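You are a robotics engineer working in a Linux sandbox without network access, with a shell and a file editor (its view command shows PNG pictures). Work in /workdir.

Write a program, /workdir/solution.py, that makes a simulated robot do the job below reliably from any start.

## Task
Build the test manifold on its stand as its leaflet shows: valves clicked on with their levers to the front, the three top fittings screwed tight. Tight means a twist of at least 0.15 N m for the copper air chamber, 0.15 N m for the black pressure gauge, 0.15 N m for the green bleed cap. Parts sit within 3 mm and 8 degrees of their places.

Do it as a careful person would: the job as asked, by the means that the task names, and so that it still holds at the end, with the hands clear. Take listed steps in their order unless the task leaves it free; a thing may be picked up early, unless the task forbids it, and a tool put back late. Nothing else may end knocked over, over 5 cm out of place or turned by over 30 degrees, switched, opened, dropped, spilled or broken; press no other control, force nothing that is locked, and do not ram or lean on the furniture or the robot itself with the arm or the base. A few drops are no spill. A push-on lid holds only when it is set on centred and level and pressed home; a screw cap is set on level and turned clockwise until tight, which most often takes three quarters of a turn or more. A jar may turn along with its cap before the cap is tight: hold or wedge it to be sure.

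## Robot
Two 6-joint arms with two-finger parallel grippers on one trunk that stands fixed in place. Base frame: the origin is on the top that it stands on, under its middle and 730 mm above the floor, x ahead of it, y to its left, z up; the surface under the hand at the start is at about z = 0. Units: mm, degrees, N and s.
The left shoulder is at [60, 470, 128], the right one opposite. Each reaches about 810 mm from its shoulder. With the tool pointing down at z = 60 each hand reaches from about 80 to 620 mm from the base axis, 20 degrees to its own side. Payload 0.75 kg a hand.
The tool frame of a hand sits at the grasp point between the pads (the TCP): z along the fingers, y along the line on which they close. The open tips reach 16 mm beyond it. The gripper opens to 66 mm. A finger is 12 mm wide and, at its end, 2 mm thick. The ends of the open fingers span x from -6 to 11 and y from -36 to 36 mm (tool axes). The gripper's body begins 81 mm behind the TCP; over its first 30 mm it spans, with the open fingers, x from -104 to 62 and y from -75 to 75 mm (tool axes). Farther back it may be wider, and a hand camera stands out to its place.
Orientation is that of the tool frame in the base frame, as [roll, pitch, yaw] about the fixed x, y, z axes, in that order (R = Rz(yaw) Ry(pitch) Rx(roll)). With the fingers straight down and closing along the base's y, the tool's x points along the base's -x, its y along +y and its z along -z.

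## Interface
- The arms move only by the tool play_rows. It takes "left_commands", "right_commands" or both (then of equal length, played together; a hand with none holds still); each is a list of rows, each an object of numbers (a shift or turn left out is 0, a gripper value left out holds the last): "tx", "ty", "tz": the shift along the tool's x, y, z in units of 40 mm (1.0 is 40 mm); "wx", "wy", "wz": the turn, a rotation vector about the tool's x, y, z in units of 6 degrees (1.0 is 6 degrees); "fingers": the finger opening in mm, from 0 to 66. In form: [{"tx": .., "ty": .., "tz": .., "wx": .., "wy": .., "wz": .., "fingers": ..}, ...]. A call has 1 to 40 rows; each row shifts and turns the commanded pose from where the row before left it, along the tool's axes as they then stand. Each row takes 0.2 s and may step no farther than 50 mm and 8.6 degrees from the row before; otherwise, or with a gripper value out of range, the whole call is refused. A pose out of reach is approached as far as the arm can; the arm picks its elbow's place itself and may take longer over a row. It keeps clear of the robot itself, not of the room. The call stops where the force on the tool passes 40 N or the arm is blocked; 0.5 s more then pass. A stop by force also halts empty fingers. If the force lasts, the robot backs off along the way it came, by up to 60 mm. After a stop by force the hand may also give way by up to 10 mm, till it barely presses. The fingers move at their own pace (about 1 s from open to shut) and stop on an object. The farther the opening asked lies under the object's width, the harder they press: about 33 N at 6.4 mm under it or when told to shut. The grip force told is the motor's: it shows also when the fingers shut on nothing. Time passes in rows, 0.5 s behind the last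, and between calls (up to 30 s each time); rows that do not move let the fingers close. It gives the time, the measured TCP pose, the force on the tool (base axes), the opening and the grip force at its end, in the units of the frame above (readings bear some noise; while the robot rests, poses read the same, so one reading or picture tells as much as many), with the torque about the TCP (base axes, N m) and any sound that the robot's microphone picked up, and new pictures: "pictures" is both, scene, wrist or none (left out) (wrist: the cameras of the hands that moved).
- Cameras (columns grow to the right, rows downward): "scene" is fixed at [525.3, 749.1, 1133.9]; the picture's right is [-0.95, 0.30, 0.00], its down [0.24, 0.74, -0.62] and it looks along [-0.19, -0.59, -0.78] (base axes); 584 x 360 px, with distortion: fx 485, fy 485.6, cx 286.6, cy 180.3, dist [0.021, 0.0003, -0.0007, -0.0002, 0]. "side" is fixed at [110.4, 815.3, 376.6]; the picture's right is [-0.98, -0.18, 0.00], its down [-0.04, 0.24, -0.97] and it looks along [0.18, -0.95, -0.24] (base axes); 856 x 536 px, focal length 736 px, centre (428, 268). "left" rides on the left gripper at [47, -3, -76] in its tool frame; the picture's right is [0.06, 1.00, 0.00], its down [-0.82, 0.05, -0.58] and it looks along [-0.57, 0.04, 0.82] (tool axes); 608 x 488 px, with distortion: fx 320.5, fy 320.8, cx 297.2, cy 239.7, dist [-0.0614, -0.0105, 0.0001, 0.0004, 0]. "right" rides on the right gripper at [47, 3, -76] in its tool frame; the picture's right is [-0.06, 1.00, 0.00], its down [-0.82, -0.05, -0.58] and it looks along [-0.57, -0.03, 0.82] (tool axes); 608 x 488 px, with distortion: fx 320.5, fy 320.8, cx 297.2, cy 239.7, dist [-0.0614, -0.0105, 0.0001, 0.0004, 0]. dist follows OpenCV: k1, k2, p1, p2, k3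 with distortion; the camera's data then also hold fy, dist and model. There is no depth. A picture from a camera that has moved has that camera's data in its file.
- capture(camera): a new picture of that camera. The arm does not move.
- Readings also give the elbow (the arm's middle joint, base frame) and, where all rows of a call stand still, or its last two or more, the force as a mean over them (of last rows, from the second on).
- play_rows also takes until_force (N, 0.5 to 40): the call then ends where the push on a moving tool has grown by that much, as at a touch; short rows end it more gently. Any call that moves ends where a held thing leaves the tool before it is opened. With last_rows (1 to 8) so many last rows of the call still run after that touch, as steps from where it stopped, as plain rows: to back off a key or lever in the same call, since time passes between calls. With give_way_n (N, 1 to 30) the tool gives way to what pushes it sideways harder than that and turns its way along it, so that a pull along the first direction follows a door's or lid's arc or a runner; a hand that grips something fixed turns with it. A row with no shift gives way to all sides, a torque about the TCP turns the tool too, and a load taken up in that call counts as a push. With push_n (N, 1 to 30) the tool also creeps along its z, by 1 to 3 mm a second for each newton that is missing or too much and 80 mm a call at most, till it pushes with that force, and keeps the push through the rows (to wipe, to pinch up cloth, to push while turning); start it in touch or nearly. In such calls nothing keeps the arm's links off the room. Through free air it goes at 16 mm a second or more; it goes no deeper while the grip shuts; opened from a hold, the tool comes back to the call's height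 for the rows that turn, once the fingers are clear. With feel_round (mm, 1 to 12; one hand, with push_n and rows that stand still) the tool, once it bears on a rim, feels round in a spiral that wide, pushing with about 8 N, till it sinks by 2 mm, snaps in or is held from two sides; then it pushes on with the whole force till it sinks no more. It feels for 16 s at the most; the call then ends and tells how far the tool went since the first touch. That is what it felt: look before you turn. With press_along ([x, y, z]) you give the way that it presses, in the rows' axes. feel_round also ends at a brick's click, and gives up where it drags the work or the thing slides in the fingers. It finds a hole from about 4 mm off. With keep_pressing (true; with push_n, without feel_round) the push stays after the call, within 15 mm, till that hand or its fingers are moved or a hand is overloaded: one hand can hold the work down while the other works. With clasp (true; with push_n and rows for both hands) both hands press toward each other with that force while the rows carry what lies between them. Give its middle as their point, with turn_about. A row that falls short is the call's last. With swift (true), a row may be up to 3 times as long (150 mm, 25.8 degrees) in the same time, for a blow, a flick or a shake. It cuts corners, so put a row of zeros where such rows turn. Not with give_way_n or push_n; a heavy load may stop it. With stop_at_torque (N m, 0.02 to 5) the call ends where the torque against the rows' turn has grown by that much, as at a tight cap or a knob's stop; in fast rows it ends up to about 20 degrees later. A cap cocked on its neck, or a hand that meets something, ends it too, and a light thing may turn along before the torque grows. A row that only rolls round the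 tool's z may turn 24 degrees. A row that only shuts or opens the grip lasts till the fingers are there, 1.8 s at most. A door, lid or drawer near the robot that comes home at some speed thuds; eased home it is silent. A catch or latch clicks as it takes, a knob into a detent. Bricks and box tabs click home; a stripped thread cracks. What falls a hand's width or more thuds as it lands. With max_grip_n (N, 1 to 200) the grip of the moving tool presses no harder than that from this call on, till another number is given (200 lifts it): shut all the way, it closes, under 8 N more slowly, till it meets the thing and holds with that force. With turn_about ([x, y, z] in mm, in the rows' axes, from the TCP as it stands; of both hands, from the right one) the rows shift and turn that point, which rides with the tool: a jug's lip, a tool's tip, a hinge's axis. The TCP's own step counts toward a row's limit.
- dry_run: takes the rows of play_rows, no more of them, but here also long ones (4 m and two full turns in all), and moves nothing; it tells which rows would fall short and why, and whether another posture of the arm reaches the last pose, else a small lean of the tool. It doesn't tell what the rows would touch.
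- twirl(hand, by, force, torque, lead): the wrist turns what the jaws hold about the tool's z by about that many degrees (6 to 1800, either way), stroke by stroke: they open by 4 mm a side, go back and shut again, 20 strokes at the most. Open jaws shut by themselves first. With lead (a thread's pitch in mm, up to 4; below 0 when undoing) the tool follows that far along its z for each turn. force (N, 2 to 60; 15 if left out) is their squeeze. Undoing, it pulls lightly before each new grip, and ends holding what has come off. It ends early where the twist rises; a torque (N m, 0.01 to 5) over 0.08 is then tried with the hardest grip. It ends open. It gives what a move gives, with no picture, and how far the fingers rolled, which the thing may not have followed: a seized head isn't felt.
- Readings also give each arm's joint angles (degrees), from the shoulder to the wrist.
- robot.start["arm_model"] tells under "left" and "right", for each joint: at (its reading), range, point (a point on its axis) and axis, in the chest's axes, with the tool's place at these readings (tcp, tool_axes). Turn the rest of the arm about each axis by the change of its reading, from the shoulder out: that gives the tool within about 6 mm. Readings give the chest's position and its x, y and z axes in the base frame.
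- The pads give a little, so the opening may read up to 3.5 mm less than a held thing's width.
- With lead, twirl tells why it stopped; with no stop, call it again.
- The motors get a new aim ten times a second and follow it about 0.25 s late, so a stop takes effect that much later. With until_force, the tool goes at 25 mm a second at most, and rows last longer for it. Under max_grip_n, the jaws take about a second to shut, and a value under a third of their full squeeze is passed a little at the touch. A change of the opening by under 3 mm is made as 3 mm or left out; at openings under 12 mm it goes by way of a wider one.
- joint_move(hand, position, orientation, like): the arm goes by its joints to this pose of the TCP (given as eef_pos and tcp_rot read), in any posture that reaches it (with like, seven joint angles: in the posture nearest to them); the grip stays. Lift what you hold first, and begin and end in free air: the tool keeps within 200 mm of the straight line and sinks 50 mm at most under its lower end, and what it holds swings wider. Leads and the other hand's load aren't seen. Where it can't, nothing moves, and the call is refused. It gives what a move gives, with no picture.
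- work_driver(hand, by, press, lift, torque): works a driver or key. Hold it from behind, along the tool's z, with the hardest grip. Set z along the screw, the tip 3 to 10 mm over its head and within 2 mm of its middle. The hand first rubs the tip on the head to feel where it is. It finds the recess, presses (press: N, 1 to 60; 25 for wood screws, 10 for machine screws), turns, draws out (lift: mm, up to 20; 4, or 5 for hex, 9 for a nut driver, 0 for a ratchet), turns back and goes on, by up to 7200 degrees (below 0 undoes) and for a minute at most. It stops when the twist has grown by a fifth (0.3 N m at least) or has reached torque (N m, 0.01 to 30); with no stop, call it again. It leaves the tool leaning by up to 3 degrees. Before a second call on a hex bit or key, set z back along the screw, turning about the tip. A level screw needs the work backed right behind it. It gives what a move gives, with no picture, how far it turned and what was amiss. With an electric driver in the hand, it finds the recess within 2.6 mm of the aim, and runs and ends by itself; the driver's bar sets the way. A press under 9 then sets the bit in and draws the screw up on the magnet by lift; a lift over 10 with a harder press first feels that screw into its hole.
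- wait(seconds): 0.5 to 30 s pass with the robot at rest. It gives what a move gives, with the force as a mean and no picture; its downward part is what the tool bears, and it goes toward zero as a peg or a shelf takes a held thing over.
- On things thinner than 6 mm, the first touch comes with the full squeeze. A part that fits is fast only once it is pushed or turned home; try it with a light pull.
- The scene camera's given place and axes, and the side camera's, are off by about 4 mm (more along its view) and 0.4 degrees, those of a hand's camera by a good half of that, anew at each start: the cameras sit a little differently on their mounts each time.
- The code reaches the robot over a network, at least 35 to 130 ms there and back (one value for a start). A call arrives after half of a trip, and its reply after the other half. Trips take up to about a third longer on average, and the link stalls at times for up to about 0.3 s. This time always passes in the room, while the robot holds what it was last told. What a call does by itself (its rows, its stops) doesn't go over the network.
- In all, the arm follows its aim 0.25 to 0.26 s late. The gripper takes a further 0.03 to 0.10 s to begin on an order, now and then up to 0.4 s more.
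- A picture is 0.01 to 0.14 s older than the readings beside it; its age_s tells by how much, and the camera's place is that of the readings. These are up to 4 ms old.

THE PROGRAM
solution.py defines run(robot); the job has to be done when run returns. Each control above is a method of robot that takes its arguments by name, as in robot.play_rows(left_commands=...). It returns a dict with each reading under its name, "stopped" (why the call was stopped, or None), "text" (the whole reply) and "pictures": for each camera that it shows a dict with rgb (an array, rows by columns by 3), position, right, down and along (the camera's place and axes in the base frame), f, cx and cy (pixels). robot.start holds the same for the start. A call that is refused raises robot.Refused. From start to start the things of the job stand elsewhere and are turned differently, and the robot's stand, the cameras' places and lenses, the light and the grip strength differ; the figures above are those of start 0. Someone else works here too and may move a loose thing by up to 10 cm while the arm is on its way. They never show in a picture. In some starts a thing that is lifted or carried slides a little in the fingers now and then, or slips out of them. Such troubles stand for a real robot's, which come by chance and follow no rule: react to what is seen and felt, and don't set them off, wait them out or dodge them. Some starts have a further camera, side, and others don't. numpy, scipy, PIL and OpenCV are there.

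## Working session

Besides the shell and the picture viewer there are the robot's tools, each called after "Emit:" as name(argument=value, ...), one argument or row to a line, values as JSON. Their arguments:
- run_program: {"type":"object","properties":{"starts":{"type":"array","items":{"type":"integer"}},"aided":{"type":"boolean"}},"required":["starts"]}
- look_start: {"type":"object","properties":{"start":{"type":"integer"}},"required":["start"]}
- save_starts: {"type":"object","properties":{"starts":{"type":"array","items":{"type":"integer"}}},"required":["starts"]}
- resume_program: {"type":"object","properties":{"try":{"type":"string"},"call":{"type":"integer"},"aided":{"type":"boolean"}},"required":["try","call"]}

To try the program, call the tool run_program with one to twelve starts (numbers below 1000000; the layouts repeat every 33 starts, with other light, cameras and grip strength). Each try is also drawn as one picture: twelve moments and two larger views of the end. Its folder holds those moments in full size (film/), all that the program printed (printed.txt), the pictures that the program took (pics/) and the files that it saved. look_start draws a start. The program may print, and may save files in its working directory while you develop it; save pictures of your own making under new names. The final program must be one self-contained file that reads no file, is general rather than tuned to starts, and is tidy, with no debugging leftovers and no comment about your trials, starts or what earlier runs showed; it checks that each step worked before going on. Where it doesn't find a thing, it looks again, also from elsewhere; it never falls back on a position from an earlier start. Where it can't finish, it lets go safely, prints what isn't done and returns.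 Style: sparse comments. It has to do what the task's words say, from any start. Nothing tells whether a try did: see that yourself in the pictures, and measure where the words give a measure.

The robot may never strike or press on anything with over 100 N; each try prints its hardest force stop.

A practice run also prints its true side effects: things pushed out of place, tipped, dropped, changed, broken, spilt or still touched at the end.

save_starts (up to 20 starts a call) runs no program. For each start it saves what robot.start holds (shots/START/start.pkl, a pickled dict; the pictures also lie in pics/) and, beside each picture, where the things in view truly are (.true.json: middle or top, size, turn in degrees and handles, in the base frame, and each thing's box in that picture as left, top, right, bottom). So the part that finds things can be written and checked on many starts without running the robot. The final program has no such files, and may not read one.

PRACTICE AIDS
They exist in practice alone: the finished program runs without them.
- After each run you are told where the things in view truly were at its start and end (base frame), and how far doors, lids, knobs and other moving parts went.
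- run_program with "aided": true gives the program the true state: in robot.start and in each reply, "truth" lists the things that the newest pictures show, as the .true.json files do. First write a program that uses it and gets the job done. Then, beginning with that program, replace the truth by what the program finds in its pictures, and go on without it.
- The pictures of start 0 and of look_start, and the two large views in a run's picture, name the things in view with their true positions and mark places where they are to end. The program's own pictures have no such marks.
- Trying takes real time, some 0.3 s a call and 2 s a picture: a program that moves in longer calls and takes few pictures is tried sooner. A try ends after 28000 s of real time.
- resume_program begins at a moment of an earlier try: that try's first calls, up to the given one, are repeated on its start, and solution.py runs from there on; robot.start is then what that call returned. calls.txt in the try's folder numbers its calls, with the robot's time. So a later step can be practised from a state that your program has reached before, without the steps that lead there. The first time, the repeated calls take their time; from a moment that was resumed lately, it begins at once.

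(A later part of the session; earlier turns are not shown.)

```bash
cd /workdir; cat src/g_map.py src/d_photo.py src/f_parts.py
```

```text
# ---------------------------------------------------------------- the table

CELL = 8.0
GRID = np.stack(np.meshgrid(np.arange(-40, 800, CELL), np.arange(-700, 600, CELL), [0], indexing='ij'), -1)[:, :, 0]
LEVELS = np.arange(6, 90, CELL)
ARM_BASE = Shape().rod(0, 165, 103, HIDDEN).done()
FIXTURES = [(Shape().rod(0, 30, 58, HIDDEN).rod(30, 1200, 45, HIDDEN).done(), frame(None, (-20, 0, 0)))] + [
    (ARM_BASE, frame(None, p * (1, 1, 0))) for p in SHOULDER.values()]
LEAFLET = solid([[(x, y, z) for x, z in ((-4, 0), (-4, 6), (186, 270), (215, 270), (215, 0)) for y in (-214, 214)]])


def carve(photos):
    """Which levels over each cell hide the wood from all sides, and how often the cell is seen."""
    X = (GRID[:, :, None] + np.outer(LEVELS, EZ)).astype(np.float32)
    seen, wood = np.zeros((2,) + X.shape[:3])
    for photo in photos:
        cells = photo.cells_at(apply(inv(photo.pose), X), photo.map)
        seen += cells != BLANK
        wood += EVIDENCE[cells, WOOD] > 0.1
    return (wood < 0.5 + 0.25 * seen) & (seen > 0), seen[..., 0]


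def find_leaflet(photos):
    """The pose of the leaflet's foot, from the white that it shows over the table."""
    white, seen = np.zeros((2,) + GRID.shape[:2], np.float32)
    for photo in photos:
        cells = photo.cells_at(apply(inv(photo.pose), GRID), photo.map)
        white, seen = white + np.maximum(EVIDENCE[cells, WHITE], 0), seen + (cells != BLANK)
    white = np.minimum(1, 2 * white / (seen + 0.3)).astype(np.float32)
    best = (0.4, None)
    around = np.stack(np.meshgrid(*[np.arange(-32, 33) * CELL] * 2, [0], indexing='ij'), -1)[:, :, 0]
    for yaw in range(-30, 31, 2):
        x, y = np.moveaxis(around @ rz(yaw), -1, 0)[:2]
        sheet = np.clip(x / CELL + 0.5, 0, 1) * (x < 60) * (np.abs(y) < 210)
        border = (x > -30) * (x < 60) * (np.abs(y) < 240) - sheet
        match = cv2.filter2D(white, -1, sheet / sheet.sum() - border / border.sum(), borderType=cv2.BORDER_CONSTANT)
        match[(GRID[..., 0] < 350) | (np.abs(GRID[..., 1]) > 400)] = 0
        if match.max() > best[0]:
            best = match.max(), frame(rz(yaw), GRID.reshape(-1, 3)[match.argmax()])
    trace('leaflet', *best)
    return best[1]


def cells_near(solids, margin, heights=(5, 20, 40)):
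    return clearance(solids, GRID[:, :, None] + np.outer(heights, EZ), limit=margin + 1.0) < margin


def patches(mask):
    labels, count = ndimage.label(mask)
    return [labels == k + 1 for k in range(count)]


def ground_of(mask):
    """Points at the heights on which a part may rest."""
    return np.vstack([GRID[mask], GRID[mask] + 12 * EZ])


class Relief:
    """Other things on the table, as a field of distances."""

    middle, radius = vec(380, -50, 0), 800.0

    def __init__(self, heights):
        filled = heights[..., None] > np.arange(-CELL, 180, CELL) * (heights[..., None] > 0)
        filled[0, 0, 0] = True
        self.field = ndimage.distance_transform_edt(~filled, CELL)[..., 1:] - CELL

    def distance(self, X):
        return ndimage.map_coordinates(self.field, (X - GRID[0, 0]).T / CELL, order=1, mode='nearest')


class Table:
    """A map of the table top: where parts can lie, and what else stands there."""

    def __init__(self, photos, stand):
        filled, seen = carve(photos)
        filled[..., :2] = filled[..., :3].any(2, keepdims=True)
        self.heights = filled.cumprod(2).sum(2) * CELL
        leaflet = find_leaflet(photos)
        self.fixtures = FIXTURES + ([] if leaflet is None else [(LEAFLET, leaflet)])
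        self.on_stand = cells_near([(stand.kind.shape, stand.pose)], 16)
        bulky = ndimage.binary_opening((self.heights > 0) & ~self.on_stand, np.ones((9, 9)))
        beyond = cells_near(self.fixtures, 4)
        for patch in patches(bulky):
            beyond |= patch * (patch[[0, -1]].any() or patch[:, [0, -1]].any())
        self.heights[ndimage.binary_dilation(beyond, np.ones((5, 5)))] = 0
        self.open = ~bulky & ~beyond
        self.sure = self.open & (seen > 1)
        self.solids = self.fixtures

    def account_for(self, solids):
        """Takes what is known off the map; the rest is kept clear of."""
        self.heights[cells_near(solids, 26, (5, 20, 40, 70))] = 0
        self.heights[~ndimage.binary_opening(self.heights > 0, np.ones((2, 2)))] = 0
        self.solids = self.fixtures + [(Relief(self.heights), np.eye(4))]

    def unexplained(self):
        """The middles of the small patches that no known thing accounts for."""
        return [GRID[patch].mean(0) for patch in patches(self.heights > 0) if patch.sum() < 90]
# ---------------------------------------------------------------- pictures

class Photo:
    """A picture with its lens, its camera's pose and the paint odds of its pixels."""

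    def __init__(self, shot, pose=None, level=None):
        soft = cv2.GaussianBlur(np.asarray(shot['rgb'], np.float32), (0, 0), 0.7)
        self.soft = (soft * 256).astype(np.uint16)
        self.size = vec(*soft.shape[1::-1])
        self.f = vec(shot['f'], shot.get('fy', shot['f']))
        self.centre = vec(shot['cx'], shot['cy'])
        self.dist = np.asarray(shot.get('dist', np.zeros(5)), float)
        axes = np.linalg.svd(np.array([shot['right'], shot['down'], shot['along']], float).T)
        self.told = frame(axes[0] @ axes[2], shot['position'])
        self.pose = self.told if pose is None else pose
        self.wood = wood_tone(soft, level)
        self.map = self.cells(cv2.resize(soft, None, fx=0.5, fy=0.5, interpolation=cv2.INTER_AREA))
        self.screens = []

    def to_pixels(self, P):
        xy = P[..., :2] / np.maximum(P[..., 2:], 1.0)
        r2 = np.minimum((xy * xy).sum(-1, keepdims=True), 2.5)
        return xy * (1 + self.dist[0] * r2 + self.dist[1] * r2 * r2) * self.f + self.centre

    def project(self, X):
        return self.to_pixels(apply(inv(self.pose), X))

    def to_rays(self, uv):
        bent = (np.asarray(uv, float) - self.centre) / self.f
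        xy = bent
        for _ in range(7):
            r2 = np.minimum((xy * xy).sum(-1, keepdims=True), 2.5)
            xy = bent / (1 + self.dist[0] * r2 + self.dist[1] * r2 * r2)
        return unit(np.concatenate([xy, np.ones_like(xy[..., :1])], -1))

    def within(self, uv, margin=2):
        return ((uv > margin) & (uv < self.size - 1 - margin)).all(-1)

    def colours(self, uv):
        uv = uv.astype(np.float32)
        return cv2.remap(self.soft, uv[..., 0], uv[..., 1], cv2.INTER_LINEAR, borderMode=cv2.BORDER_REPLICATE) / 256

    def cells(self, rgb):
        return tone_cell(tone(rgb) - self.wood)

    def cells_across(self, rgb, dark):
        """The tone cells of lines across edges. A dark part in side light may be brighter than the top."""
        tones = tone(rgb) - self.wood
        darkest = np.where(tones[..., 1] > 0.15, tones[..., 2], np.inf).min(1)
        tones[..., 2] -= np.where(dark & (darkest < 1.1), np.maximum(darkest + 0.6, 0), 0)[:, None]
        return tone_cell(tones)

    def cells_at(self, P, cells=None):
        """The tone cells at points given in camera axes; BLANK where nothing is to be seen."""
        uv = self.to_pixels(P)
        i = np.clip((uv + 0.5) / 2, 0, self.size / 2 - 1).astype(np.int32)
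        found = (self.left if cells is None else cells)[i[..., 1], i[..., 0]]
        return np.where(self.within(uv, 0) & (P[..., 2] > 25), found, BLANK)

    def blank_out(self, shape, T, cells):
        """Hides what a shape covers from later searches."""
        M = inv(self.pose) @ T
        for piece in shape.pieces:
            P = apply(M, piece)
            if (P[:, 2] > 5).sum() > 2:
                hull = cv2.convexHull(np.clip(self.to_pixels(P[P[:, 2] > 5]) / 2, -2000, 2000).astype(np.int32))
                cv2.fillConvexPoly(cells, hull, BLANK)

    def cast(self, scene, rays):
        """As Shape.cast, over (shape, pose) pairs and in camera axes; also gives the pair's index."""
        n = len(rays)
        best, paint, face, owner = np.full(n, np.inf), np.full(n, OPEN), np.full(n, -1), np.full(n, -1)
        for k, (shape, T) in enumerate(scene):
            view = inv(T) @ self.pose
            to = apply(inv(view), shape.middle)
            near = np.flatnonzero((rays @ to) * np.abs(rays @ to) > to @ to - shape.radius ** 2) \
                if norm(to) > shape.radius else np.arange(n)
            if len(near):
                t, p, f = shape.cast(view[:3, 3], rays[near] @ view[:3, :3].T)
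                met = t < best[near]
                i = near[met]
                best[i], paint[i], face[i], owner[i] = t[met], p[met], f[met] + 1000 * k, k
        return best, paint, face, owner

    def contour(self, scene, k):
        """The visible edge points of scene[k], with their normals and the paints on both sides."""
        shape, T = scene[k]
        M = inv(self.pose) @ T
        X, steps = shape.outline(inv(M)[:3, 3])
        P = apply(M, X)
        uv = self.to_pixels(P)
        run = self.to_pixels(P + 0.01 * steps @ M[:3, :3].T) - uv
        i = np.flatnonzero((P[:, 2] > 25) & self.within(uv, 3) & (np.abs(run).sum(1) > 0.002))
        far = np.linalg.norm(P[i], axis=1)
        i = i[self.cast(scene, P[i] / far[:, None])[0] > far - 0.4]
        normal = unit(run[i])[:, ::-1] * [1, -1]
        reach, paint, face, owner = (a.reshape(2, -1) for a in self.cast(
            scene, self.to_rays(np.concatenate([uv[i] - 0.9 * normal, uv[i] + 0.9 * normal]))))
        behind = reach > np.linalg.norm(P[i], axis=1) + 3
        paint = np.where((paint == HIDDEN) & behind, OPEN, paint)
        own = (owner == k).any(0) & (face[0] != face[1]) & (paint != HIDDEN).all(0)
        i = i[own]
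        return {'index': i, 'X': X[i], 'uv': uv[i], 'normal': normal[own], 'paint': paint[:, own],
                'weight': np.minimum(1.0, np.linalg.norm(run[i], axis=1) * 100 / 4)}

    def match(self, c, reach):
        """Finds each contour point's edge along its normal: adds 'offset' (pixels) and 'trust'."""
        n, half = len(c['uv']), int(reach) + 4
        if not n:
            return dict(c, offset=np.zeros(0), trust=np.zeros(0))
        t, rows = np.arange(-half, half + 1), np.arange(n)
        line = c['uv'][:, None] + t[None, :, None] * c['normal'][:, None]
        along = 0.8 * c['normal'][:, None, ::-1] * [1, -1]
        rgb = (self.colours(line + along) + self.colours(line - along)) / 2
        cell = self.cells_across(rgb, np.isin(c['paint'], (DARK, STEEL)).any(0))
        pa, pb = (ODDS[cell, p[:, None]] for p in c['paint'])
        pa, pb = (np.where(p[:, None] == OPEN, 1 - y, x) for p, x, y in zip(c['paint'], (pa, pb), (pb, pa)))

        def mean3(x, start):
            return sum(x[:, start + j:len(t) - 7 + start + j] for j in range(3)) / 3

        step = np.maximum(mean3(pa, 0) + mean3(pa, 1) - 2 * mean3(pa, 4), 0) / 2 * 0.5 \
            + np.maximum(mean3(pb, 4) + mean3(pb, 5) - 2 * mean3(pb, 1), 0) / 2 * 0.5
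        flat = np.log(rgb + 12)
        slope = np.diff(flat, axis=1)
        grey = slope.mean(2, keepdims=True)
        sharp = np.sqrt((grey[..., 0] ** 2 + 4 * ((slope - grey) ** 2).sum(2)))[:, 3:-3]
        plain = (c['paint'][0] == c['paint'][1]) | (c['paint'] == HOLE).any(0)
        step = np.where(plain[:, None], 0.35, step)
        mid = t[3:-4] + 0.5
        score = step * sharp / (sharp + 0.1) * np.exp(-0.35 * (mid / reach) ** 2)
        best = score.argmax(1) + 3
        jump = rgb[rows, best + 3] + rgb[rows, best + 2] - rgb[rows, best - 1] - rgb[rows, best - 2]
        rate = (np.diff(rgb, axis=1) * unit(jump)[:, None]).sum(2)
        peak = best - 1 + np.stack([rate[rows, best + j] for j in (-1, 0, 1)]).argmax(0)
        low, top, high = (rate[rows, peak + j] for j in (-1, 0, 1))
        fine = np.clip(0.5 * (high - low) / np.maximum(2 * top - low - high, 1e-3), -0.5, 0.5)
        trust = np.clip((score.max(1) - 0.1) / 0.3, 0, 1) * np.where(plain, 1.0 * (reach < 4.5), 1.0)
        return dict(c, offset=t[peak] + 0.5 + fine, trust=trust, plain=plain)

    def gradient(self, X, normal):
        """Pixels moved along each normal per mm that the points X move."""
        P = apply(inv(self.pose), X)
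        uv = self.to_pixels(P)
        g = [((self.to_pixels(P + 0.05 * e) - uv) * normal).sum(1) / 0.05 for e in np.eye(3)]
        return np.stack(g, 1) @ self.pose[:3, :3].T, uv


# ---------------------------------------------------------------- parts

PITCH = 80.0
VALVES = 'red', 'yellow', 'blue'
FITTINGS = 'cap', 'gauge', 'chamber'


def sphere_points(n):
    k = np.arange(n) + 0.5
    z, a = 1 - 2 * k / n, k * math.pi * (3 - math.sqrt(5))
    return np.stack([np.sqrt(1 - z * z) * np.cos(a), np.sqrt(1 - z * z) * np.sin(a), z], 1)


def turns(n, period=360):
    return np.arange(n) * period / n


class Kind:
    """What a sort of thing looks like from all sides, and the ways in which it can lie."""

    VIEWS = sphere_points(90)

    def __init__(self, shape, keys, rests, dots=80, twins=(rx(0), rx(180))):
        self.shape, self.keys = shape.done(), keys
        self.rests, self.twins = np.array(rests), np.array([frame(R) for R in twins])
        stencils = [self.stencil(view, dots) for view in self.VIEWS]
        self.points, self.paints, self.areas = (np.array(a) for a in zip(*stencils))
        self.inner = dots
        self.skin = np.vstack([skin(piece, 8) for piece in shape.pieces if np.ptp(piece, axis=0).min() > 0.1])

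    def stencil(self, view, dots):
        shape = self.shape
        u = unit(np.cross(view, EZ))
        axes = np.array([u, np.cross(view, u)])
        flat = (shape.cloud - shape.middle) @ axes.T
        step = math.sqrt(np.prod(np.ptp(flat, axis=0)) / (5 * dots))
        grid = np.stack(np.meshgrid(*(np.arange(a - 3 * step, b + 3 * step, step)
                                      for a, b in zip(flat.min(0), flat.max(0)))), -1)
        eye = shape.middle + 600 * view
        rays = unit(grid.reshape(-1, 2) @ axes - 600 * view)
        far, paint, _ = shape.cast(eye, rays)
        air = ~np.isfinite(far).reshape(grid.shape[:2])
        gap, nearest = ndimage.distance_transform_edt(air, return_indices=True)
        nearest = np.ravel_multi_index(nearest, air.shape).ravel()
        inner, ring = np.flatnonzero(~air), np.flatnonzero((gap > 1.2) & (gap < 2.5))
        i = np.concatenate([a[(np.arange(n) * 0.618034 % 1 * len(a)).astype(int)]
                            for a, n in ((inner, dots), (ring, dots // 2))])
        return eye + rays[i] * far[nearest[i], None], paint[nearest[i]] + air.ravel()[i] * (HIDDEN + 1), \
            len(inner) * step ** 2

    def evidence(self, photo, poses):
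        """For each pose: the area of well-painted surface less that of ill-painted, and the area in view."""
        M = (inv(photo.pose) @ poses).astype(np.float32)
        score, seen = np.zeros((2, len(M)))
        uv = photo.to_pixels(M[:, :3, 3])
        margin = -self.shape.radius * photo.f[0] / np.maximum(M[:, 2:3, 3], 30) / 2
        i = np.flatnonzero((M[:, 2, 3] > 20) & photo.within(uv, margin))
        R, t = M[i, :3, :3], M[i, :3, 3]
        k = ((-np.einsum('nij,ni->nj', R, t) - self.shape.middle) @ self.VIEWS.T).argmax(1)
        cells = photo.cells_at(self.points[k].astype(np.float32) @ R.transpose(0, 2, 1) + t[:, None])
        weight = self.areas[k] * np.clip(350 / np.maximum(t[:, 2], 1), 0, 1) ** 2 / self.inner
        score[i] = EVIDENCE[cells, self.paints[k]].sum(1) * weight
        seen[i] = (cells[:, :self.inner] != BLANK).sum(1) * weight
        return score, seen


def rests(upright, lying, spins=1, yaws=16):
    poses = [frame(rz(a) @ rx(flip), (0, 0, upright)) for flip in (0, 180) for a in turns(1 if spins == 1 else 12)]
    return poses + [frame(rz(a) @ ry(90) @ rz(b), (0, 0, lying)) for a in turns(yaws) for b in turns(spins)]


def valve_kind(paint):
    shape = Shape().rod(-35, -15.2, 13.3, BRASS).rod(15.2, 35, 13.3, BRASS)
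    shape.lathe([(-15.2, 13.3), (-10.4, 15.9), (5.9, 15.9), (15.2, 13.3)], paint)
    shape.block(corners((21.5, 28.7), (-6.5, 6.5), (-8.1, 26.4)), paint).rod(15, 21.5, 3, HOLE, axis=EX)
    twins = [rz(a) @ rx(b) for a in turns(16) for b in (0, 180)]
    return Kind(shape.disc(35, 9.2, HOLE).disc(-35, 9.2, HOLE), [paint], rests(35, 15, 8), 160, twins)


def stand_kind():
    shape = Shape().block(corners((-38.8, 38.8), (-109.8, 109.8), (0, 12)), STEEL)
    for y, paint in ((PITCH, RED), (0, YELLOW), (-PITCH, BLUE)):
        shape.block([rz(a) @ (14, 0, z) + y * EY for a in turns(6) for z in (11.9, 29.6)], BRASS)
        shape.rod(29.6, 48.8, 7.5, COPPER, y * EY).disc(12.1, 6.9, paint, (-28.3, y, 0))
    for k in (1, -1):
        shape.block(corners((-11.1, 11.1), (k * 109.8, k * 131.7), (0, 4.8)), STEEL)
        shape.rod(4.8, 6.4, 4.8, WHITE, k * 122.1 * EY)
    return Kind(shape, [STEEL], [np.eye(4)], 300)


def header_kind():
    shape = Shape().rod(-99.6, 99.6, 12.6, BRASS, (0, 0, 2), EX)
    for x in (-PITCH, 0, PITCH):
        shape.rod(-32, 2, 13.1, BRASS, x * EX).rod(2, 20.3, 10.3, BRASS, x * EX).rod(20.3, 32, 5.1, BRASS, x * EX)
        shape.disc(-32, 8.5, HOLE, x * EX)
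    poses = [frame(rz(a) @ rx(b), (0, 0, z)) for a in turns(18, 180) for b, z in ((0, 32), (90, 13), (-90, 13))]
    return Kind(shape, [BRASS], poses, 200, [rx(a) for a in turns(8)])


@functools.cache
def squeezed_sleeve(gap):
    """A sleeve between fingers that stand so far apart."""
    b = min(16.8, max(12.5, gap / 2 + 0.7))
    oval = np.array([((20.2 - b / 5) * math.cos(t), b * math.sin(t), z) for t in np.radians(turns(20)) for z in (-27.3, 27.3)])
    return Kind(Shape().block(oval, DARK).block(oval * (0.548, 0.548, 1.004), HOLE), [DARK], rests(27, 16))


def make_kinds():
    pipe = Shape().rod(-50, 50, 7.6, COPPER).disc(50, 6.7, HOLE).disc(-50, 6.7, HOLE)
    sleeve = Shape().rod(-27, 27, 16.8, DARK).disc(27, 9.2, HOLE).disc(-27, 9.2, HOLE)
    chamber = Shape().rod(-38.5, -24.5, 11, BRASS).disc(-38.5, 6.5, HOLE)
    chamber.lathe([(-24.5, 11.1), (-16, 13.1), (29, 13.1), (34.5, 10.3), (38.8, 3.5)], COPPER)
    gauge = Shape().rod(-19, -1.2, 11.2, BRASS).rod(-1.2, 19, 24.7, DARK).disc(19.1, 22.1, WHITE).disc(-19, 6.5, HOLE)
    cap = Shape().rod(-14, 1, 11.1, BRASS).lathe([(1, 15), (12, 15.1), (14, 14.2)], GREEN).disc(-14, 6.5, HOLE)
    return {
        'stand': stand_kind(), 'header': header_kind(),
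        'red': valve_kind(RED), 'yellow': valve_kind(YELLOW), 'blue': valve_kind(BLUE),
        'pipe': Kind(pipe, [COPPER], rests(50, 8)[1:14]), 'sleeve': Kind(sleeve, [DARK], rests(27, 16)[1:10]),
        'chamber': Kind(chamber, [COPPER], rests(38.5, 13.5, yaws=24), 120),
        'gauge': Kind(gauge, [WHITE, DARK], rests(19, 22), 120),
        'cap': Kind(cap, [GREEN], rests(14, 14)),
    }


CUPS = [(3, 40), (59, 40), (115, 40)]
# each board: where to seek it, its pegs' height, its pegs, its cups
BOARDS = [((230, 470, 20, 270), 30, [(-121, 40), (-56, 40), (-96, -42), (28, -42), (103, -42)], CUPS),
          ((230, 470, -500, -260), 21, [(-80, 41), (0, 41), (79, 41), (-89.5, -40), (4.5, -40), (98.5, -40)], [])]


def board_shape(height, pegs, cups):
    shape = Shape().block(corners((-145, 145), (-75, 75), (0, 12)), WOOD)
    for x, y in pegs:
        shape.rod(12, height, 7, WOOD, (x, y, 0))
    for x, y in cups:
        shape.rod(12, 29, 13, WOOD, (x, y, 0))
    return shape.done()


FINGER = np.array([[8.4, 0, 16.1], [8.4, 2.2, 16.1], [-1.5, 0, 16.3], [-1.5, 2.2, 16.3],
                   [18.5, 4, -33], [17.5, 22.4, -30], [-24.4, 6.3, -47], [-24, 22, -40]])


def finger_shape(k, paint):
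    grown = FINGER + (FINGER - FINGER.mean(0)) * vec(0.1, 0.1, 0.03) * (paint == HIDDEN)
    shape = Shape().block(grown * (1, k, 1), paint).rod(3, 26, 15, HIDDEN, (20, 0, -53), k * EY)
    return shape.block(corners((-25, 24), (3 * k, 26 * k), (-75, -46)), HIDDEN).done()


HAND_BLOCKS = [((-25, 22), (-75, 75), (-93, -70)), ((-28, 22), (-30, 30), (-130, -90)),
               ((-104, -28), (-26, 26), (-128, -85)), ((22, 62), (-22, 22), (-93, -70))]


def hand_shape():
    shape = Shape().rod(-230, -130, 36, HIDDEN)
    for block in HAND_BLOCKS:
        shape.block(corners(*block), HIDDEN)
    return shape.done()


FINGER_SCREENS = {k: finger_shape(k, HIDDEN) for k in (1, -1)}
HAND_SCREEN = hand_shape()
```

```bash
cd /workdir; cat src/l_build.py src/i_room.py; grep -n "trace(" src/*.py | grep -v "np.trace" | awk -F: '{print $1":"$2}' | tr '\n' ' '
```

```text
# ---------------------------------------------------------------- seating

PECKS = [(0, 0)] * 4 + [tuple(r * rz(a + 20 * r)[:2, 0]) for r, n in ((1.5, 5), (3.0, 9)) for a in turns(n)]
TIGHT, FREE_TWIST = 0.21, 0.07


class Seating:
    """A held part on its way down the line to its seat."""

    def __init__(self, hands, goal, variant):
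        self.hands, self.world, self.goal, self.variant = hands, hands.world, goal, variant
        self.thing, self.arm = goal.thing, goal.thing.holder
        self.shift, self.sights, self.soft = np.zeros(3), [], goal.thing.sort == 'sleeve'
        self.free, self.touching = [], False

    def part_at(self, rise):
        return shifted(self.goal.pose @ self.variant, self.shift + rise * EZ)

    def tool_at(self, rise):
        return self.part_at(rise) @ inv(self.thing.local)

    def joints_at(self, rise):
        q = self.arm.joints_for(self.tool_at(rise))
        if q is None:
            raise Trouble('out of reach')
        return q

    @property
    def rise(self):
        return self.thing.pose[2, 3] - self.goal.pose[2, 3]

    def foot(self):
        down = -self.variant[2, :3]
        return down * (self.thing.kind.shape.cloud @ down).max()

    def miss(self):
        """How far the part's lower end lies beside its line."""
        return (apply(self.thing.pose, self.foot()) - apply(self.part_at(0), self.foot()))[:2]

    def look(self, slight=1.0):
        """Measures the part against what is built; True if a camera that shows it well finds it."""
        seen = []
        for arm in [self.arm.mate] * bool(self.sights) + [self.arm]:
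            photo = self.hands.snap(arm)
            self.world.observe_built(photo)
            seen.append(self.hands.see_load(self.thing, photo, 0.1 if any(seen) else slight))
        return any(seen[:1] if self.soft and len(self.sights) < 3 else seen)

    def watch(self):
        """Brings the other hand's camera to where it sees the part and its seat from a new side."""
        arm, entry = self.arm, self.goal.entry
        way = [arm.q] + [arm.joints_for(T) for T in (self.tool_at(entry), self.tool_at(0), backed(self.tool_at(0), BACK))]
        solids = [solid for q in way if q is not None for solid in arm_solids(arm, q, self.thing.grasp.opening)]
        foot = apply(self.part_at(entry), self.foot())
        sights = [arm.pose[:3, :3] @ SIGHT] + self.sights
        with contextlib.suppress(Trouble):
            self.hands.vantage(foot + 8 * EZ, sights, 200, 15, solids)
        self.sights = sights[1:]

    def look_well(self):
        for _ in range(4):
            if self.look():
                return
            self.watch()
        raise Trouble(f'the {self.thing.name} is not seen in the hand')

    def hover(self):
        self.hands.park(self.arm.mate)
        height = self.goal.entry + HOVER
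        self.hands.go(self.arm, self.joints_at(height + 12 * (self.arm.joints_for(self.tool_at(height + 12), 4) is not None)))

    def push(self, force, ahead):
        """Presses straight down from where the part now is, and keeps it over its seat; tells how far it sank."""
        arm, before, entry = self.arm, self.rise, self.goal.entry
        here, q = self.joints_at(before), self.joints_at(before - ahead)
        lag = arm.friction(q) * np.clip((q - here) / ahead / 0.03, -1, 1)
        arm.send([q + sag(arm.side, q) + lag + arm.strain(q, -force * EZ, self.part_at(before)[:3, 3])] * 3, step=5)
        self.hands.check(arm)
        sunk, level = before - self.rise, self.joints_at(self.rise)
        if sunk > 1.2 and self.rise > entry + 3:
            self.free.append(arm.force[2])
        felt = arm.force[2] > np.median(self.free) + 1.5 if self.free else sunk < 0.8 and self.rise < entry
        self.touching = felt or (self.touching and sunk < 0.8)
        if not self.touching or self.rise > entry - 2:
            arm.aim = arm.aim + 0.4 * (arm.q - level) / max(1, np.abs(arm.q - level).max())
        if not self.touching and not force:
            arm.aim = arm.aim + 1.5 * (level - q) / max(3, abs(ahead - sunk))
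        trace('push', force, self.rise, self.miss(), self.thing.pose[:2, 2], arm.force, 'T' if self.touching else '')
        return sunk

    def peck(self):
        """Lowers the part lightly along its line; True if it has gone in."""
        entry, stalls, presses = self.goal.entry, 0, 0
        for _ in range(20):
            gentle = entry + 1 < self.rise < entry + 5.5 and norm(self.miss()) > 1.0 and presses == 0
            ahead = 0.7 if gentle else float(np.clip(self.rise - entry - 3.5, 2.5, 6))
            sunk = self.push(max(0, presses - 1) * (0.7 if self.soft else 1.5), ahead)
            stalls = 0 if sunk > 0.8 else stalls + (not gentle)
            presses = self.touching * (1 if sunk > 0.8 and not self.soft else presses + 1)
            if self.inside(3.5) or presses > 3 or stalls > 5:
                break
        return self.inside(3.5)

    def inside(self, depth):
        """A sleeve that is borne up only slides in the fingers."""
        return self.rise < self.goal.entry - depth and not (self.soft and self.touching)

    def lift(self, height):
        self.arm.ease()
        self.hands.slide(self.arm, self.tool_at(self.goal.entry + height), 8)
        self.touching = False

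    def enter(self):
        """Tries round the seat till the part is both felt and seen to go in."""
        goal, soft = self.goal, self.soft
        for k, offset in enumerate(PECKS):
            self.shift = np.r_[offset, 0]
            trace('peck', offset)
            if not self.sights and k == (0 if soft else 2):
                self.watch()
            self.lift(HOVER if k % 2 == 0 else 8)
            if k % 2 == 0:
                self.look_well()
            if self.peck():
                self.lower(0, -4 if goal.threaded else goal.entry - 11)
                seen = self.look(1.5 if soft else 0.6)
                trace('entered', self.rise, self.miss())
                if (seen or not self.sights or k > 3) and self.inside(6 if soft else 3) and norm(self.miss()) < 6:
                    return
        raise Trouble(f'the {self.thing.name} does not go in')

    def lower(self, most, depth=-4.0):
        """Feeds the part down its line, with more force only where it sticks."""
        force, stuck = 0, 0
        for _ in range(40):
            if self.rise < depth or (self.goal.clicks and 'snap' in self.arm.sounds):
                break
            sunk = self.push(force, float(np.clip(self.rise - max(depth, 0), 2.0, 4 if self.goal.threaded else 12)))
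            stuck = 0 if sunk > 1 else stuck + (1 if self.touching or force else 0.4)
            if force >= most and stuck >= (1 if most > 10 else 2):
                break
            force = min(most, force + 4 * (stuck >= 1))

    def release(self):
        """Lets go, backs off and sees where the part has come to rest."""
        arm, thing = self.arm, self.thing
        arm.ease()
        if thing.holder is arm:
            self.world.put_down(thing, spread(1.5, 3))
        arm.fingers(thing.grasp.opening)
        self.hands.retreat(arm, -arm.pose[:3, 2], BACK)
        return self.hands.snap(arm)


class Screwing:
    """Turns a fitting that sits on its nipple clockwise, stroke by stroke, till it is tight."""

    def __init__(self, seating, push):
        self.arm, self.goal, self.thing, self.push = seating.arm, seating.goal, seating.thing, push
        self.start, self.opening = seating.tool_at(seating.rise), self.thing.grasp.opening
        self.low, self.high = self.goal.sweep(Room(seating.world, self.arm, [self.thing]), self.start, self.opening, 5)
        self.sink = float(np.clip(seating.rise, 0, THREAD))
        self.at, self.done = 0.0, 0.0
        seating.world.put_down(self.thing, spread(1, 2))

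    def turn(self, to, holding=True, **options):
        arm, angles = self.arm, np.linspace(self.at, to, 2 + int(abs(to - self.at) / 8))[1:]
        sunk = np.minimum(self.sink, (self.done + holding * (angles - self.at)) * LEAD / 360)
        path = [arm.joints_for(shifted(self.goal.turned(self.start, a), -z * EZ)) for a, z in zip(angles, sunk)]
        if any(q is None for q in path):
            raise Trouble('out of reach')
        force = -self.push * holding * EZ
        aims = [aim + arm.strain(q, force, self.thing.pose[:3, 3]) for aim, q in zip(arm.aims_for(path), path)]
        arm.send(aims + aims[-1:] * 2, **options)
        if arm.stopped:
            to = float(np.interp(0, sorted(q[5] - arm.q[5] for q in path), sorted(angles)))
        self.at, self.done = to, self.done + holding * (to - self.at)
        trace('turn', holding, self.at, self.done, self.twist(), arm.torque, arm.force)

    def twist(self):
        axis = self.arm.pose[:3, 2]
        return float(self.arm.torque @ axis / axis[2] - FREE_TWIST / -axis[2])

    def regrip(self):
        arm = self.arm
        arm.fingers(self.opening)
        self.turn(self.low, False)
        if arm.stopped:
            raise Trouble(f'the {arm.side} arm was stopped: {arm.stopped}')
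        arm.fingers(0)
        if abs(arm.gap - self.thing.gap) > 5:
            raise Trouble(f'the {self.thing.name} is not on its nipple')

    def tighten(self):
        """Goes on in small steps; True once the twist is enough, or stays high while the fingers slip."""
        twists = []
        if self.high - self.at < 36:
            self.regrip()
        while len(twists) < 9 and self.at + 4 <= self.high:
            self.turn(self.at + 4)
            twists.append(self.twist())
            if len(twists) > 1 and np.mean(twists[-2:]) > TIGHT:
                return True
            if len(twists) > 3 and np.mean(twists[-3:]) < 0.06:
                return False
        return np.mean(twists[-4:]) > 0.13

    def run(self):
        if self.high - self.low < 36:
            raise Trouble(f'there is no room to turn the {self.thing.name}')
        for _ in range(90):
            if self.done > 4.2 * 360:
                break
            if self.high - self.at < 12:
                self.regrip()
            self.turn(self.high, stop_at_torque=0.1)
            if (self.arm.stopped or self.twist() > 0.1) and self.tighten():
                return True
        return False

# ---------------------------------------------------------------- keeping clear

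FINGER_BLOCKS = [FINGER, corners((-25, 24), (3, 26), (-75, -46))]


def hand_beads():
    """Balls that cover a hand: their middles, their radii and how they move with the opening."""
    fine, coarse = skin(FINGER, 3.5), np.vstack([skin(block, 9) for block in FINGER_BLOCKS])
    finger = np.vstack([FINGER, fine[fine[:, 2] > -14], coarse[coarse[:, 2] <= -14]])
    body = np.vstack([skin(corners(*block), 16) for block in HAND_BLOCKS])
    wrist = np.outer(np.arange(-230, -139, 22), EZ)
    radius = np.clip(-finger[:, 2] / 20, 0, 3)
    return (np.vstack([finger, finger * (1, -1, 1), body, wrist]),
            np.r_[radius, radius, [5] * len(body), [44] * len(wrist)],
            np.repeat([0.5, -0.5, 0], [len(finger), len(finger), len(body) + len(wrist)]))


BEADS, BEAD_RADII, BEAD_SLIDE = hand_beads()
FINGER_SOLIDS = {k: solid([block * (1, k, 1) for block in FINGER_BLOCKS]) for k in (1, -1)}
LINK = Shape().rod(-40, 340, 42, HIDDEN).done()
LINK_MARKS = np.linspace(0, 1, 9)[:, None]


def hand_points(gap):
    return BEADS + np.outer(BEAD_SLIDE * gap, EY)


def hand_solids(T, gap):
    return [(HAND_SCREEN, T)] + [(shape, T @ frame(None, k * gap / 2 * EY)) for k, shape in FINGER_SOLIDS.items()]


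def arm_solids(arm, q, gap):
    joints = chain(arm.side, q + arm.offsets)[2][1:4] + arm.base
    links = [(LINK, frame(rotv(swing(EZ, b - a)), a)) for a, b in zip(joints, joints[1:])]
    return hand_solids(arm.pose_at(q), gap) + links


class Room:
    """What one arm has to keep clear of."""

    def __init__(self, world, arm, without=(), beside=None):
        self.arm, mate = arm, arm.mate
        things = [t for t in world.known() if t not in without and t.holder is not arm]
        self.solids = [(t.kind.shape, t.pose) for t in things] + world.boards + world.obstacles
        self.solids += arm_solids(mate, mate.q, mate.gap) if beside is None else beside
        self.load = next((apply(t.local, t.kind.skin) for t in world.known() if t.holder is arm and t not in without),
                         np.zeros((0, 3)))

    def gaps(self, path, gap, limit=30.0):
        arm, hand = self.arm, np.vstack([hand_points(gap), self.load])
        radii = np.r_[BEAD_RADII, np.zeros(len(self.load)), [45] * 13]
        X = []
        for q in path:
            shoulder, elbow, wrist = chain(arm.side, q + arm.offsets)[2][1:4] + arm.base
            X.append(np.vstack([apply(arm.pose_at(q), hand), elbow + LINK_MARKS * (wrist - elbow),
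                                elbow + LINK_MARKS[:4] * (shoulder - elbow)]))
        X = np.array(X)
        return np.minimum(clearance(self.solids, X, radii, limit), (X[..., 2] - radii).min(1))

    def passable(self, a, b, gap, ends, margin):
        """Whether a straight joint move keeps the margin, which may shrink to that of the way's two ends."""
        n = 1 + int(np.abs((b - a) * (9, 9, 7, 4, 4, 2)).sum() / 22)
        path = a + np.outer(np.arange(1, n + 1) / n, b - a)
        tools = np.array([forward(self.arm.side, q)[:3, 3] for q in path])
        need = np.min([np.full(n, margin)] + [own + 0.1 * np.linalg.norm(tools - at, axis=1) for at, own in ends], 0) - 1
        order = np.argsort(np.arange(n) * 0.618034 % 1)
        return all((self.gaps(path[i], gap, margin + 1) >= need[i]).all() for i in np.split(order, [3, 9, 20, 40]) if len(i))

    def lifted(self, q, far):
        """A posture near q, most often higher and nearer to the shoulder."""
        arm = self.arm
        T = arm.pose_at(q)
        way = RNG.normal(0, 0.5, 3) + 0.8 * EZ - 0.3 * T[:3, 2] + 0.3 * unit(SHOULDER[arm.side] - T[:3, 3])
        found = arm.joints_for(shifted(T, way * RNG.uniform(0.3, 1) * far), 2)
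        return found if found is not None and np.abs(found - q).max() < 70 else q - RNG.uniform(0, far / 8) * EYE6[1]

    def route(self, goal, gap):
        """Stops for a free way from where the arm is to the goal, or None."""
        start = self.arm.q
        ends = [(forward(self.arm.side, q)[:3, 3], own) for q, own in zip((start, goal), self.gaps([start, goal], gap))]
        for margin, tries in ((22, 70), (12, 120), (7, 200)):
            def free(a, b):
                return self.passable(a, b, gap, ends, margin)

            if free(start, goal):
                return [goal]
            trees = [[start]], [[goal]]
            for k in range(tries):
                own, other = trees[k % 2], trees[1 - k % 2]
                stem = own[RNG.integers(len(own)) if k % 4 > 1 else 0]
                q = self.lifted(stem[-1], min(70 + 4 * k, RNG.uniform(80, 260)))
                if slack(q) > 0 and free(stem[-1], q):
                    own.append(stem + [q])
                    for limb in other[:1] + sorted(other[1:], key=lambda limb: limb[-1][1])[:3]:
                        if free(q, limb[-1]):
                            stops = (own[-1] + limb[::-1])[::1 - 2 * (k % 2)]
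                            for j in range(len(stops) - 2, 0, -1):
                                if free(stops[j - 1], stops[j + 1]):
                                    del stops[j]
                            return stops[1:]
        return None
src/e_arm.py:122 src/e_arm.py:143 src/g_fit.py:134 src/g_map.py:41 src/h_world.py:70 src/h_world.py:225 src/h_world.py:247 src/h_world.py:273 src/h_world.py:287 src/h_world.py:327 src/k_hands.py:130 src/k_hands.py:157 src/k_hands.py:166 src/k_hands.py:175 src/k_hands.py:243 src/k_hands.py:252 src/l_build.py:89 src/l_build.py:119 src/l_build.py:128 src/l_build.py:179 src/m_job.py:45 src/m_job.py:65 src/m_job.py:101 src/m_job.py:151 src/m_job.py:200 src/m_job.py:234 src/m_job.py:257 src/m_job.py:258 src/m_job.py:302 src/m_job.py:304 
```

```bash
cd /workdir; grep -nE "^(TROUBLE|CRASH|STOPPED|END|checkpoint s)|pick|spot|best|gone" runs/034_start46/log.txt | cut -c1-170 | head -70; cat src/j_plan.py | sed -n 150,283p
```

```text
4:  best pipe 1 0.18/0.21 [ 415.49 -228.94   16.43] [-0.93  0.23  0.28]
5:  best pipe 2 0.17/0.25 [ 415.53 -229.35   16.73] [-0.92  0.2   0.33]
6:  best pipe 3 0.27/0.15 [ 416.23 -240.49   14.75] [-0.82  0.57  0.03]
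7:  best header 0.86/0.82 [ 210.34 -291.46   38.45] [-0.07  0.03  1.  ]
8:  best red 0.40/0.24 [335.4  105.82  31.96] [-0.42  0.9  -0.05]
9:  best yellow 0.14/0.50 [263.54 434.79  30.38] [ 0.25 -0.78 -0.57]
10:  best chamber 0.94/0.80 [ 416.84 -234.78   17.47] [-0.8   0.59 -0.12]
11:  best gauge 0.03/0.28 [ 342.95 -564.92   30.96] [-0.17  0.42  0.89]
12:  best cap 0.59/0.36 [ 362.62 -124.98   24.5 ] [-0.02 -0.2   0.98]
13:  best sleeve 1 0.21/0.15 [ 221.6  -439.55   13.03] [-0.78  0.62 -0.05]
14:  best sleeve 2 0.23/0.21 [ 221.43 -438.78   13.92] [-0.79  0.6  -0.11]
16:checkpoint survey 36 68.5 real 416 cpu 68
17:  best pipe 1 0.00/0.78 [420.04 183.93  -4.01] [ 1.   -0.01 -0.07]
18:  best pipe 2 0.54/0.49 [395.63 183.36  16.75] [-0.98  0.18  0.05]
19:  best pipe 3 0.00/0.44 [370.1  254.7    7.45] [-0.44 -0.84  0.33]
20:  best red 0.23/0.10 [274.24 364.98   7.38] [-0.93  0.34 -0.16]
21:  best yellow 0.59/0.63 [151.35 103.8   12.86] [0.82 0.58 0.01]
22:  best gauge 0.08/0.54 [192.03 388.26  39.34] [-0.01 -0.92  0.39]
23:  best cap 0.84/0.70 [ 355.25 -129.1    26.07] [-0.14  0.21  0.97]
24:  best sleeve 1 0.29/0.59 [ 93.84 342.84  30.26] [-1.   -0.06  0.01]
25:  best sleeve 2 0.29/0.56 [ 51.03 349.2   27.51] [ 0.99 -0.14  0.04]
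28:  best gauge 0.80/0.81 [ 233.19 -430.56   24.92] [-0.75 -0.66 -0.02]
29:  best sleeve 1 0.24/0.69 [ 151.21 -483.58    8.75] [-0.01  1.    0.09]
30:  best sleeve 2 0.23/0.71 [ 150.82 -470.79   11.8 ] [-0.02  0.98  0.22]
33:  best sleeve 1 0.10/0.61 [ 151.88 -480.78   18.6 ] [ 0.08  0.93 -0.35]
34:  best sleeve 2 0.19/0.65 [ 143.56 -430.36   19.99] [-0.7   0.71  0.11]
37:  best sleeve 1 0.24/0.71 [ 157.11 -458.06   29.46] [-0.13  0.95 -0.29]
38:  best sleeve 2 0.11/0.62 [ 152.4  -445.36   20.94] [-0.34  0.93 -0.16]
41:  best pipe 1 0.68/0.76 [487.7  200.71  66.38] [ 0.17  0.18 -0.97]
42:  best pipe 3 0.65/0.74 [438.27 208.93  57.42] [ 0.03  0.09 -1.  ]
43:  best red 0.45/0.66 [350.03 119.08  23.15] [-0.47  0.88 -0.04]
44:  best blue 0.82/0.68 [472.88 110.14  48.07] [ 0.01 -0.01  1.  ]
45:  best sleeve 1 0.40/0.13 [297.29 275.87  22.88] [-0.04 -0.19 -0.98]
46:  best sleeve 2 0.41/0.32 [298.49 282.39  17.6 ] [-0.01  0.11 -0.99]
49:  gone pipe 3
50:  best pipe 3 0.67/0.63 [419.89 194.64  54.1 ] [-0.09  0.02 -1.  ]
51:  best red 0.80/0.76 [346.01 119.26  25.39] [-0.41  0.91 -0.01]
54:  spot red [176. -52.  15.] 102.28
55:  pick red 6.57 left (13.3, -25, 90, 0, 6)
65:TROUBLE Trouble('the red has slid in the fingers') call 78 ['install', 'set_on', 'fetch', 'hand_over']
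114:TROUBLE Trouble('the red is not in its place') call 131 ['install', 'inspect']
123:checkpoint step1 149 360.5 real 828 cpu 107
124:  spot cap [ 176. -124.   14.] 103.28
125:  pick cap 0.67 right (15.1, 10, -15, 0)
128:TROUBLE Trouble('the cap was missed') call 157 ['install', 'choose', 'put_aside', 'fetch', 'take', 'take_hold']
130:  best cap 0.91/0.92 [ 380.76 -119.16   25.27] [-0.02 -0.1   1.  ]
131:  best sleeve 1 0.96/0.75 [170.64 -62.52  27.48] [ 0. -0. -1.]
132:  best sleeve 2 0.92/0.54 [50.87 -0.38 20.52] [-0.37  0.89 -0.26]
136:  spot cap [ 176. -148.   14.] 102.79
137:  pick cap 0.01 right (15.1, 10, 0, 0)
152:  pick yellow 1.34 left (13.3, -25, 90, 0, 7)
154:  gone sleeve 2
155:TROUBLE Trouble('things have moved') call 190 ['install', 'set_on', 'fetch', 'take']
157:  best sleeve 2 0.28/0.71 [116.49 360.05  30.96] [0.91 0.32 0.25]
161:  pick yellow 1.38 left (13.3, -25, 90, 0, 7)
203:checkpoint step2 248 567.5 real 1059 cpu 120
204:  best sleeve 2 0.07/0.31 [ 33.2  -17.62  32.96] [0.43 0.89 0.14]
208:  spot blue [152.  20.  35.] 89.79
209:  best sleeve 2 0.09/0.34 [ 29.49 -28.58  12.6 ] [0.81 0.51 0.28]
213:  pick blue 0.0 left (13.3, 25, 0, 0, 11)
227:  pick blue 0.01 right (13.3, 25, 0, 0, 21)
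256:checkpoint step3 323 738.2 real 1238 cpu 138
257:  best sleeve 2 0.69/0.75 [298.17 278.62  21.22] [-0.04 -0.1  -0.99]
261:  pick pipe 2 2.3 left (7.6, 10, -75, 3.5)
265:TROUBLE Trouble('the pipe 2 is not where it was') call 338 ['install', 'set_on', 'fetch', 'take', 'confirm']
267:  gone sleeve 2
268:  best pipe 2 0.85/0.74 [368.44 162.33  59.68] [0. 0. 1.]
272:  pick pipe 2 0.26 left (7.6, 33, -15, 0)
305:checkpoint step4 387 869.1 real 1372 cpu 146
309:  pick pipe 1 1.8 left (7.6, -10, 165, 0)
        tried = 0
        for floor, grasp in options:
            if 1 + floor + 0.15 >= best[0] or tried > (8 if best[0] < 10 else 30):
                break
            if grasp.pose[:3, 2] @ hold.pose[:3, 2] > 0.5:
                continue
            gap = self.elbow_room(hold, grasp)
            if gap < 3:
                continue
            cost = 1 + self.price(arm.mate, grasp) + 0.7 * (1 - gap / 12) ** 2
            rest = self.onward_cached(arm.mate, grasp, passes - 1)
            tried += 0.25
            if cost + rest + 0.15 < min(best[0], 10):
                tried += 0.75
                extra, T = self.meeting(arm, hold, grasp)
                if cost + rest + extra < best[0]:
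                    best = (cost + rest + extra, grasp, T)
        return best

    def onward_cached(self, arm, grasp, passes):
        if (arm, grasp.key, passes) not in self.onwards:
            self.onwards[arm, grasp.key, passes] = self.onward(arm, grasp, passes)[0]
        return self.onwards[arm, grasp.key, passes]

    def reach_in(self, arm, grasp):
        """The cost of taking the part up from where it lies with this grasp, and the opening to come with."""
        T, room = self.thing.pose @ grasp.pose, Room(self.world, arm, [self.thing], list(self.more))
        lines = arm.line(backed(T, BACK), T, 3), arm.line(T, shifted(T, LIFT * EZ), 3)
        if None in lines:
            return np.inf, None
        for opening, least in ((grasp.opening, 1.5), (grasp.width + SPARE, -2.5)):
            gap = room.gaps(lines[0][-1:], opening, 10.0)[0]
            if gap > least:
                gap = min(gap, room.gaps(lines[0][:-1] + lines[1][1:], opening, 10.0).min())
            if gap > least:
                above = [q for q in (arm.joints_for(shifted(backed(T, BACK), z * EZ)) for z in (0, 40, 80)) if q is not None]
                cost = 0.8 * (1 - min(gap, 8) / 8) ** 2 + 0.6 * (1 - max(0, room.gaps(above, opening).min()) / 30) ** 2
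                return cost + 0.4 * (opening < grasp.opening) + (3 - gap / 2) * (gap < 1.5), opening
        return np.inf, None

    def pick(self):
        """The best first grasp: its whole cost, the arm, the grasp and the opening."""
        options, pose = [], self.thing.pose
        floors = {arm: self.best_final(arm)[0] for arm in self.rooms}
        for grasp in self.grasps:
            T = pose @ grasp.pose
            lean = angle(T[:3, 2], -EZ)
            for arm in self.rooms if lean < 80 else ():
                q = arm.joints_for(T, 3)
                if q is not None:
                    cost = self.price(arm, grasp) + (lean / 60) ** 2 + 0.5 * (T[2, 1] / 0.5) ** 2 + strain_of(q)
                    floor = min(max(self.floor(arm, grasp), floors[arm] - cost), 1.15 + floors[arm.mate], 2.3 + floors[arm])
                    options.append((cost + floor, cost, arm, grasp))
        best = (10.0, None, None, None)
        for floor, cost, arm, grasp in sorted(options, key=lambda option: option[0]):
            if floor >= best[0] - 0.1:
                break
            passes = 2 if best[1] is None or len(self.onwards) < 80 else 0
            if cost + (self.onwards.get((arm, grasp.key, 2), 0) if passes else self.floor(arm, grasp)) < best[0]:
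                extra, opening = self.reach_in(arm, grasp)
                if floor + extra < best[0] and cost + extra + self.onward_cached(arm, grasp, passes) < best[0]:
                    best = (cost + extra + self.onward_cached(arm, grasp, passes), arm, grasp, opening)
        return best


class Goal:
    """Where a part is to sit, and how far over that it starts to go in."""

    def __init__(self, thing, anchor, place, variants, entry=0.0, lean=60.0):
        self.thing, self.anchor, self.place, self.variants = thing, anchor, place, variants
        self.entry, self.lean = entry, lean
        self.threaded, self.clicks = (entry > 0 and thing.sort in sorts for sorts in (FITTINGS, VALVES))

    @property
    def pose(self):
        return self.anchor.pose @ self.place

    def nearest(self):
        """The variant to which the part's present pose is nearest."""
        R = self.pose[:3, :3].T @ self.thing.pose[:3, :3]
        return self.variants[(self.variants[:, :3, :3] * R).sum((1, 2)).argmax()]

    def error(self):
        """How far the part is beside and above its place, and by how much it is turned."""
        twist = twist_from(self.pose @ self.nearest(), self.thing.pose)
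        return norm(twist[:2]), twist[2], norm(twist[3:5] if self.thing.round else twist[3:])

    def turned(self, T, by):
        """A tool pose turned clockwise about the seat's line."""
        return turned(T, -by * EZ, self.pose[:3, 3])

    def sweep(self, room, T, opening, step=15):
        """How far back and how far on the hand is free to turn about the seat's line."""
        arm, ends = room.arm, []
        for sign in (-1, 1):
            path = [arm.joints_for(T)]
            while len(path) * step < 300:
                q = arm.joints_for(shifted(self.turned(T, sign * step * len(path)), 1.5 * EZ), 4)
                if q is None or np.abs(q - path[-1]).max() > 3 * step or room.gaps([q], opening, 10.0)[0] < 3:
                    break
                path.append(q)
            ends.append(sign * step * (len(path) - 1))
        return ends

    def ways(self, arm, grasp):
        """The best few variants that the arm reaches with this grasp, with their costs."""
        options = []
        for variant in self.variants[(self.variants[:, 2, :3] @ grasp.pose[:3, 2]) < -math.cos(math.radians(1.65 * self.lean))]:
            T = self.pose @ variant @ grasp.pose
            ends = [arm.joints_for(shifted(T, rise * EZ), 4) for rise in (-3, self.entry + HOVER)]
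            if ends[0] is not None and ends[1] is not None:
                cost = (angle(T[:3, 2], -EZ) / self.lean) ** 2 + strain_of(ends[0]) + strain_of(ends[1])
                low = apply(variant @ grasp.pose, PAD)[2] < 0 and self.thing.sort == 'sleeve'
                options.append((cost + 0.7 * (self.clicks and grasp.width > 30) + 0.8 * low, variant))
        options.sort(key=lambda option: option[0])
        return options[:4] + options[4::2 + 2 * self.threaded]

    def best_way(self, room, grasp, ways):
        """The cheapest of these ways in which the hand keeps clear."""
        arm, best = room.arm, (np.inf, None)
        for cost, variant in ways:
            if cost > best[0] - 0.05:
                break
            T = self.pose @ variant @ grasp.pose
            lines = arm.line(T, shifted(T, (self.entry + HOVER) * EZ), 3), arm.line(T, backed(T, 35), 3)
            gap = 0 if None in lines else room.gaps(lines[0][::2] + lines[1][1:], grasp.opening, 10.0).min()
            cost += 0.8 * (1 - gap / 10) ** 2
            if gap > 2 and cost < best[0] and self.threaded:
                low, high = self.sweep(room, shifted(T, THREAD * EZ), grasp.opening, 20)
                cost += np.inf if high - low < 40 else 50 / (high - low) + 0.3 * (high < 40) + 2 * (grasp.width < 24)
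            if gap > 2 and cost < best[0]:
                best = (cost, variant)
        return best
```

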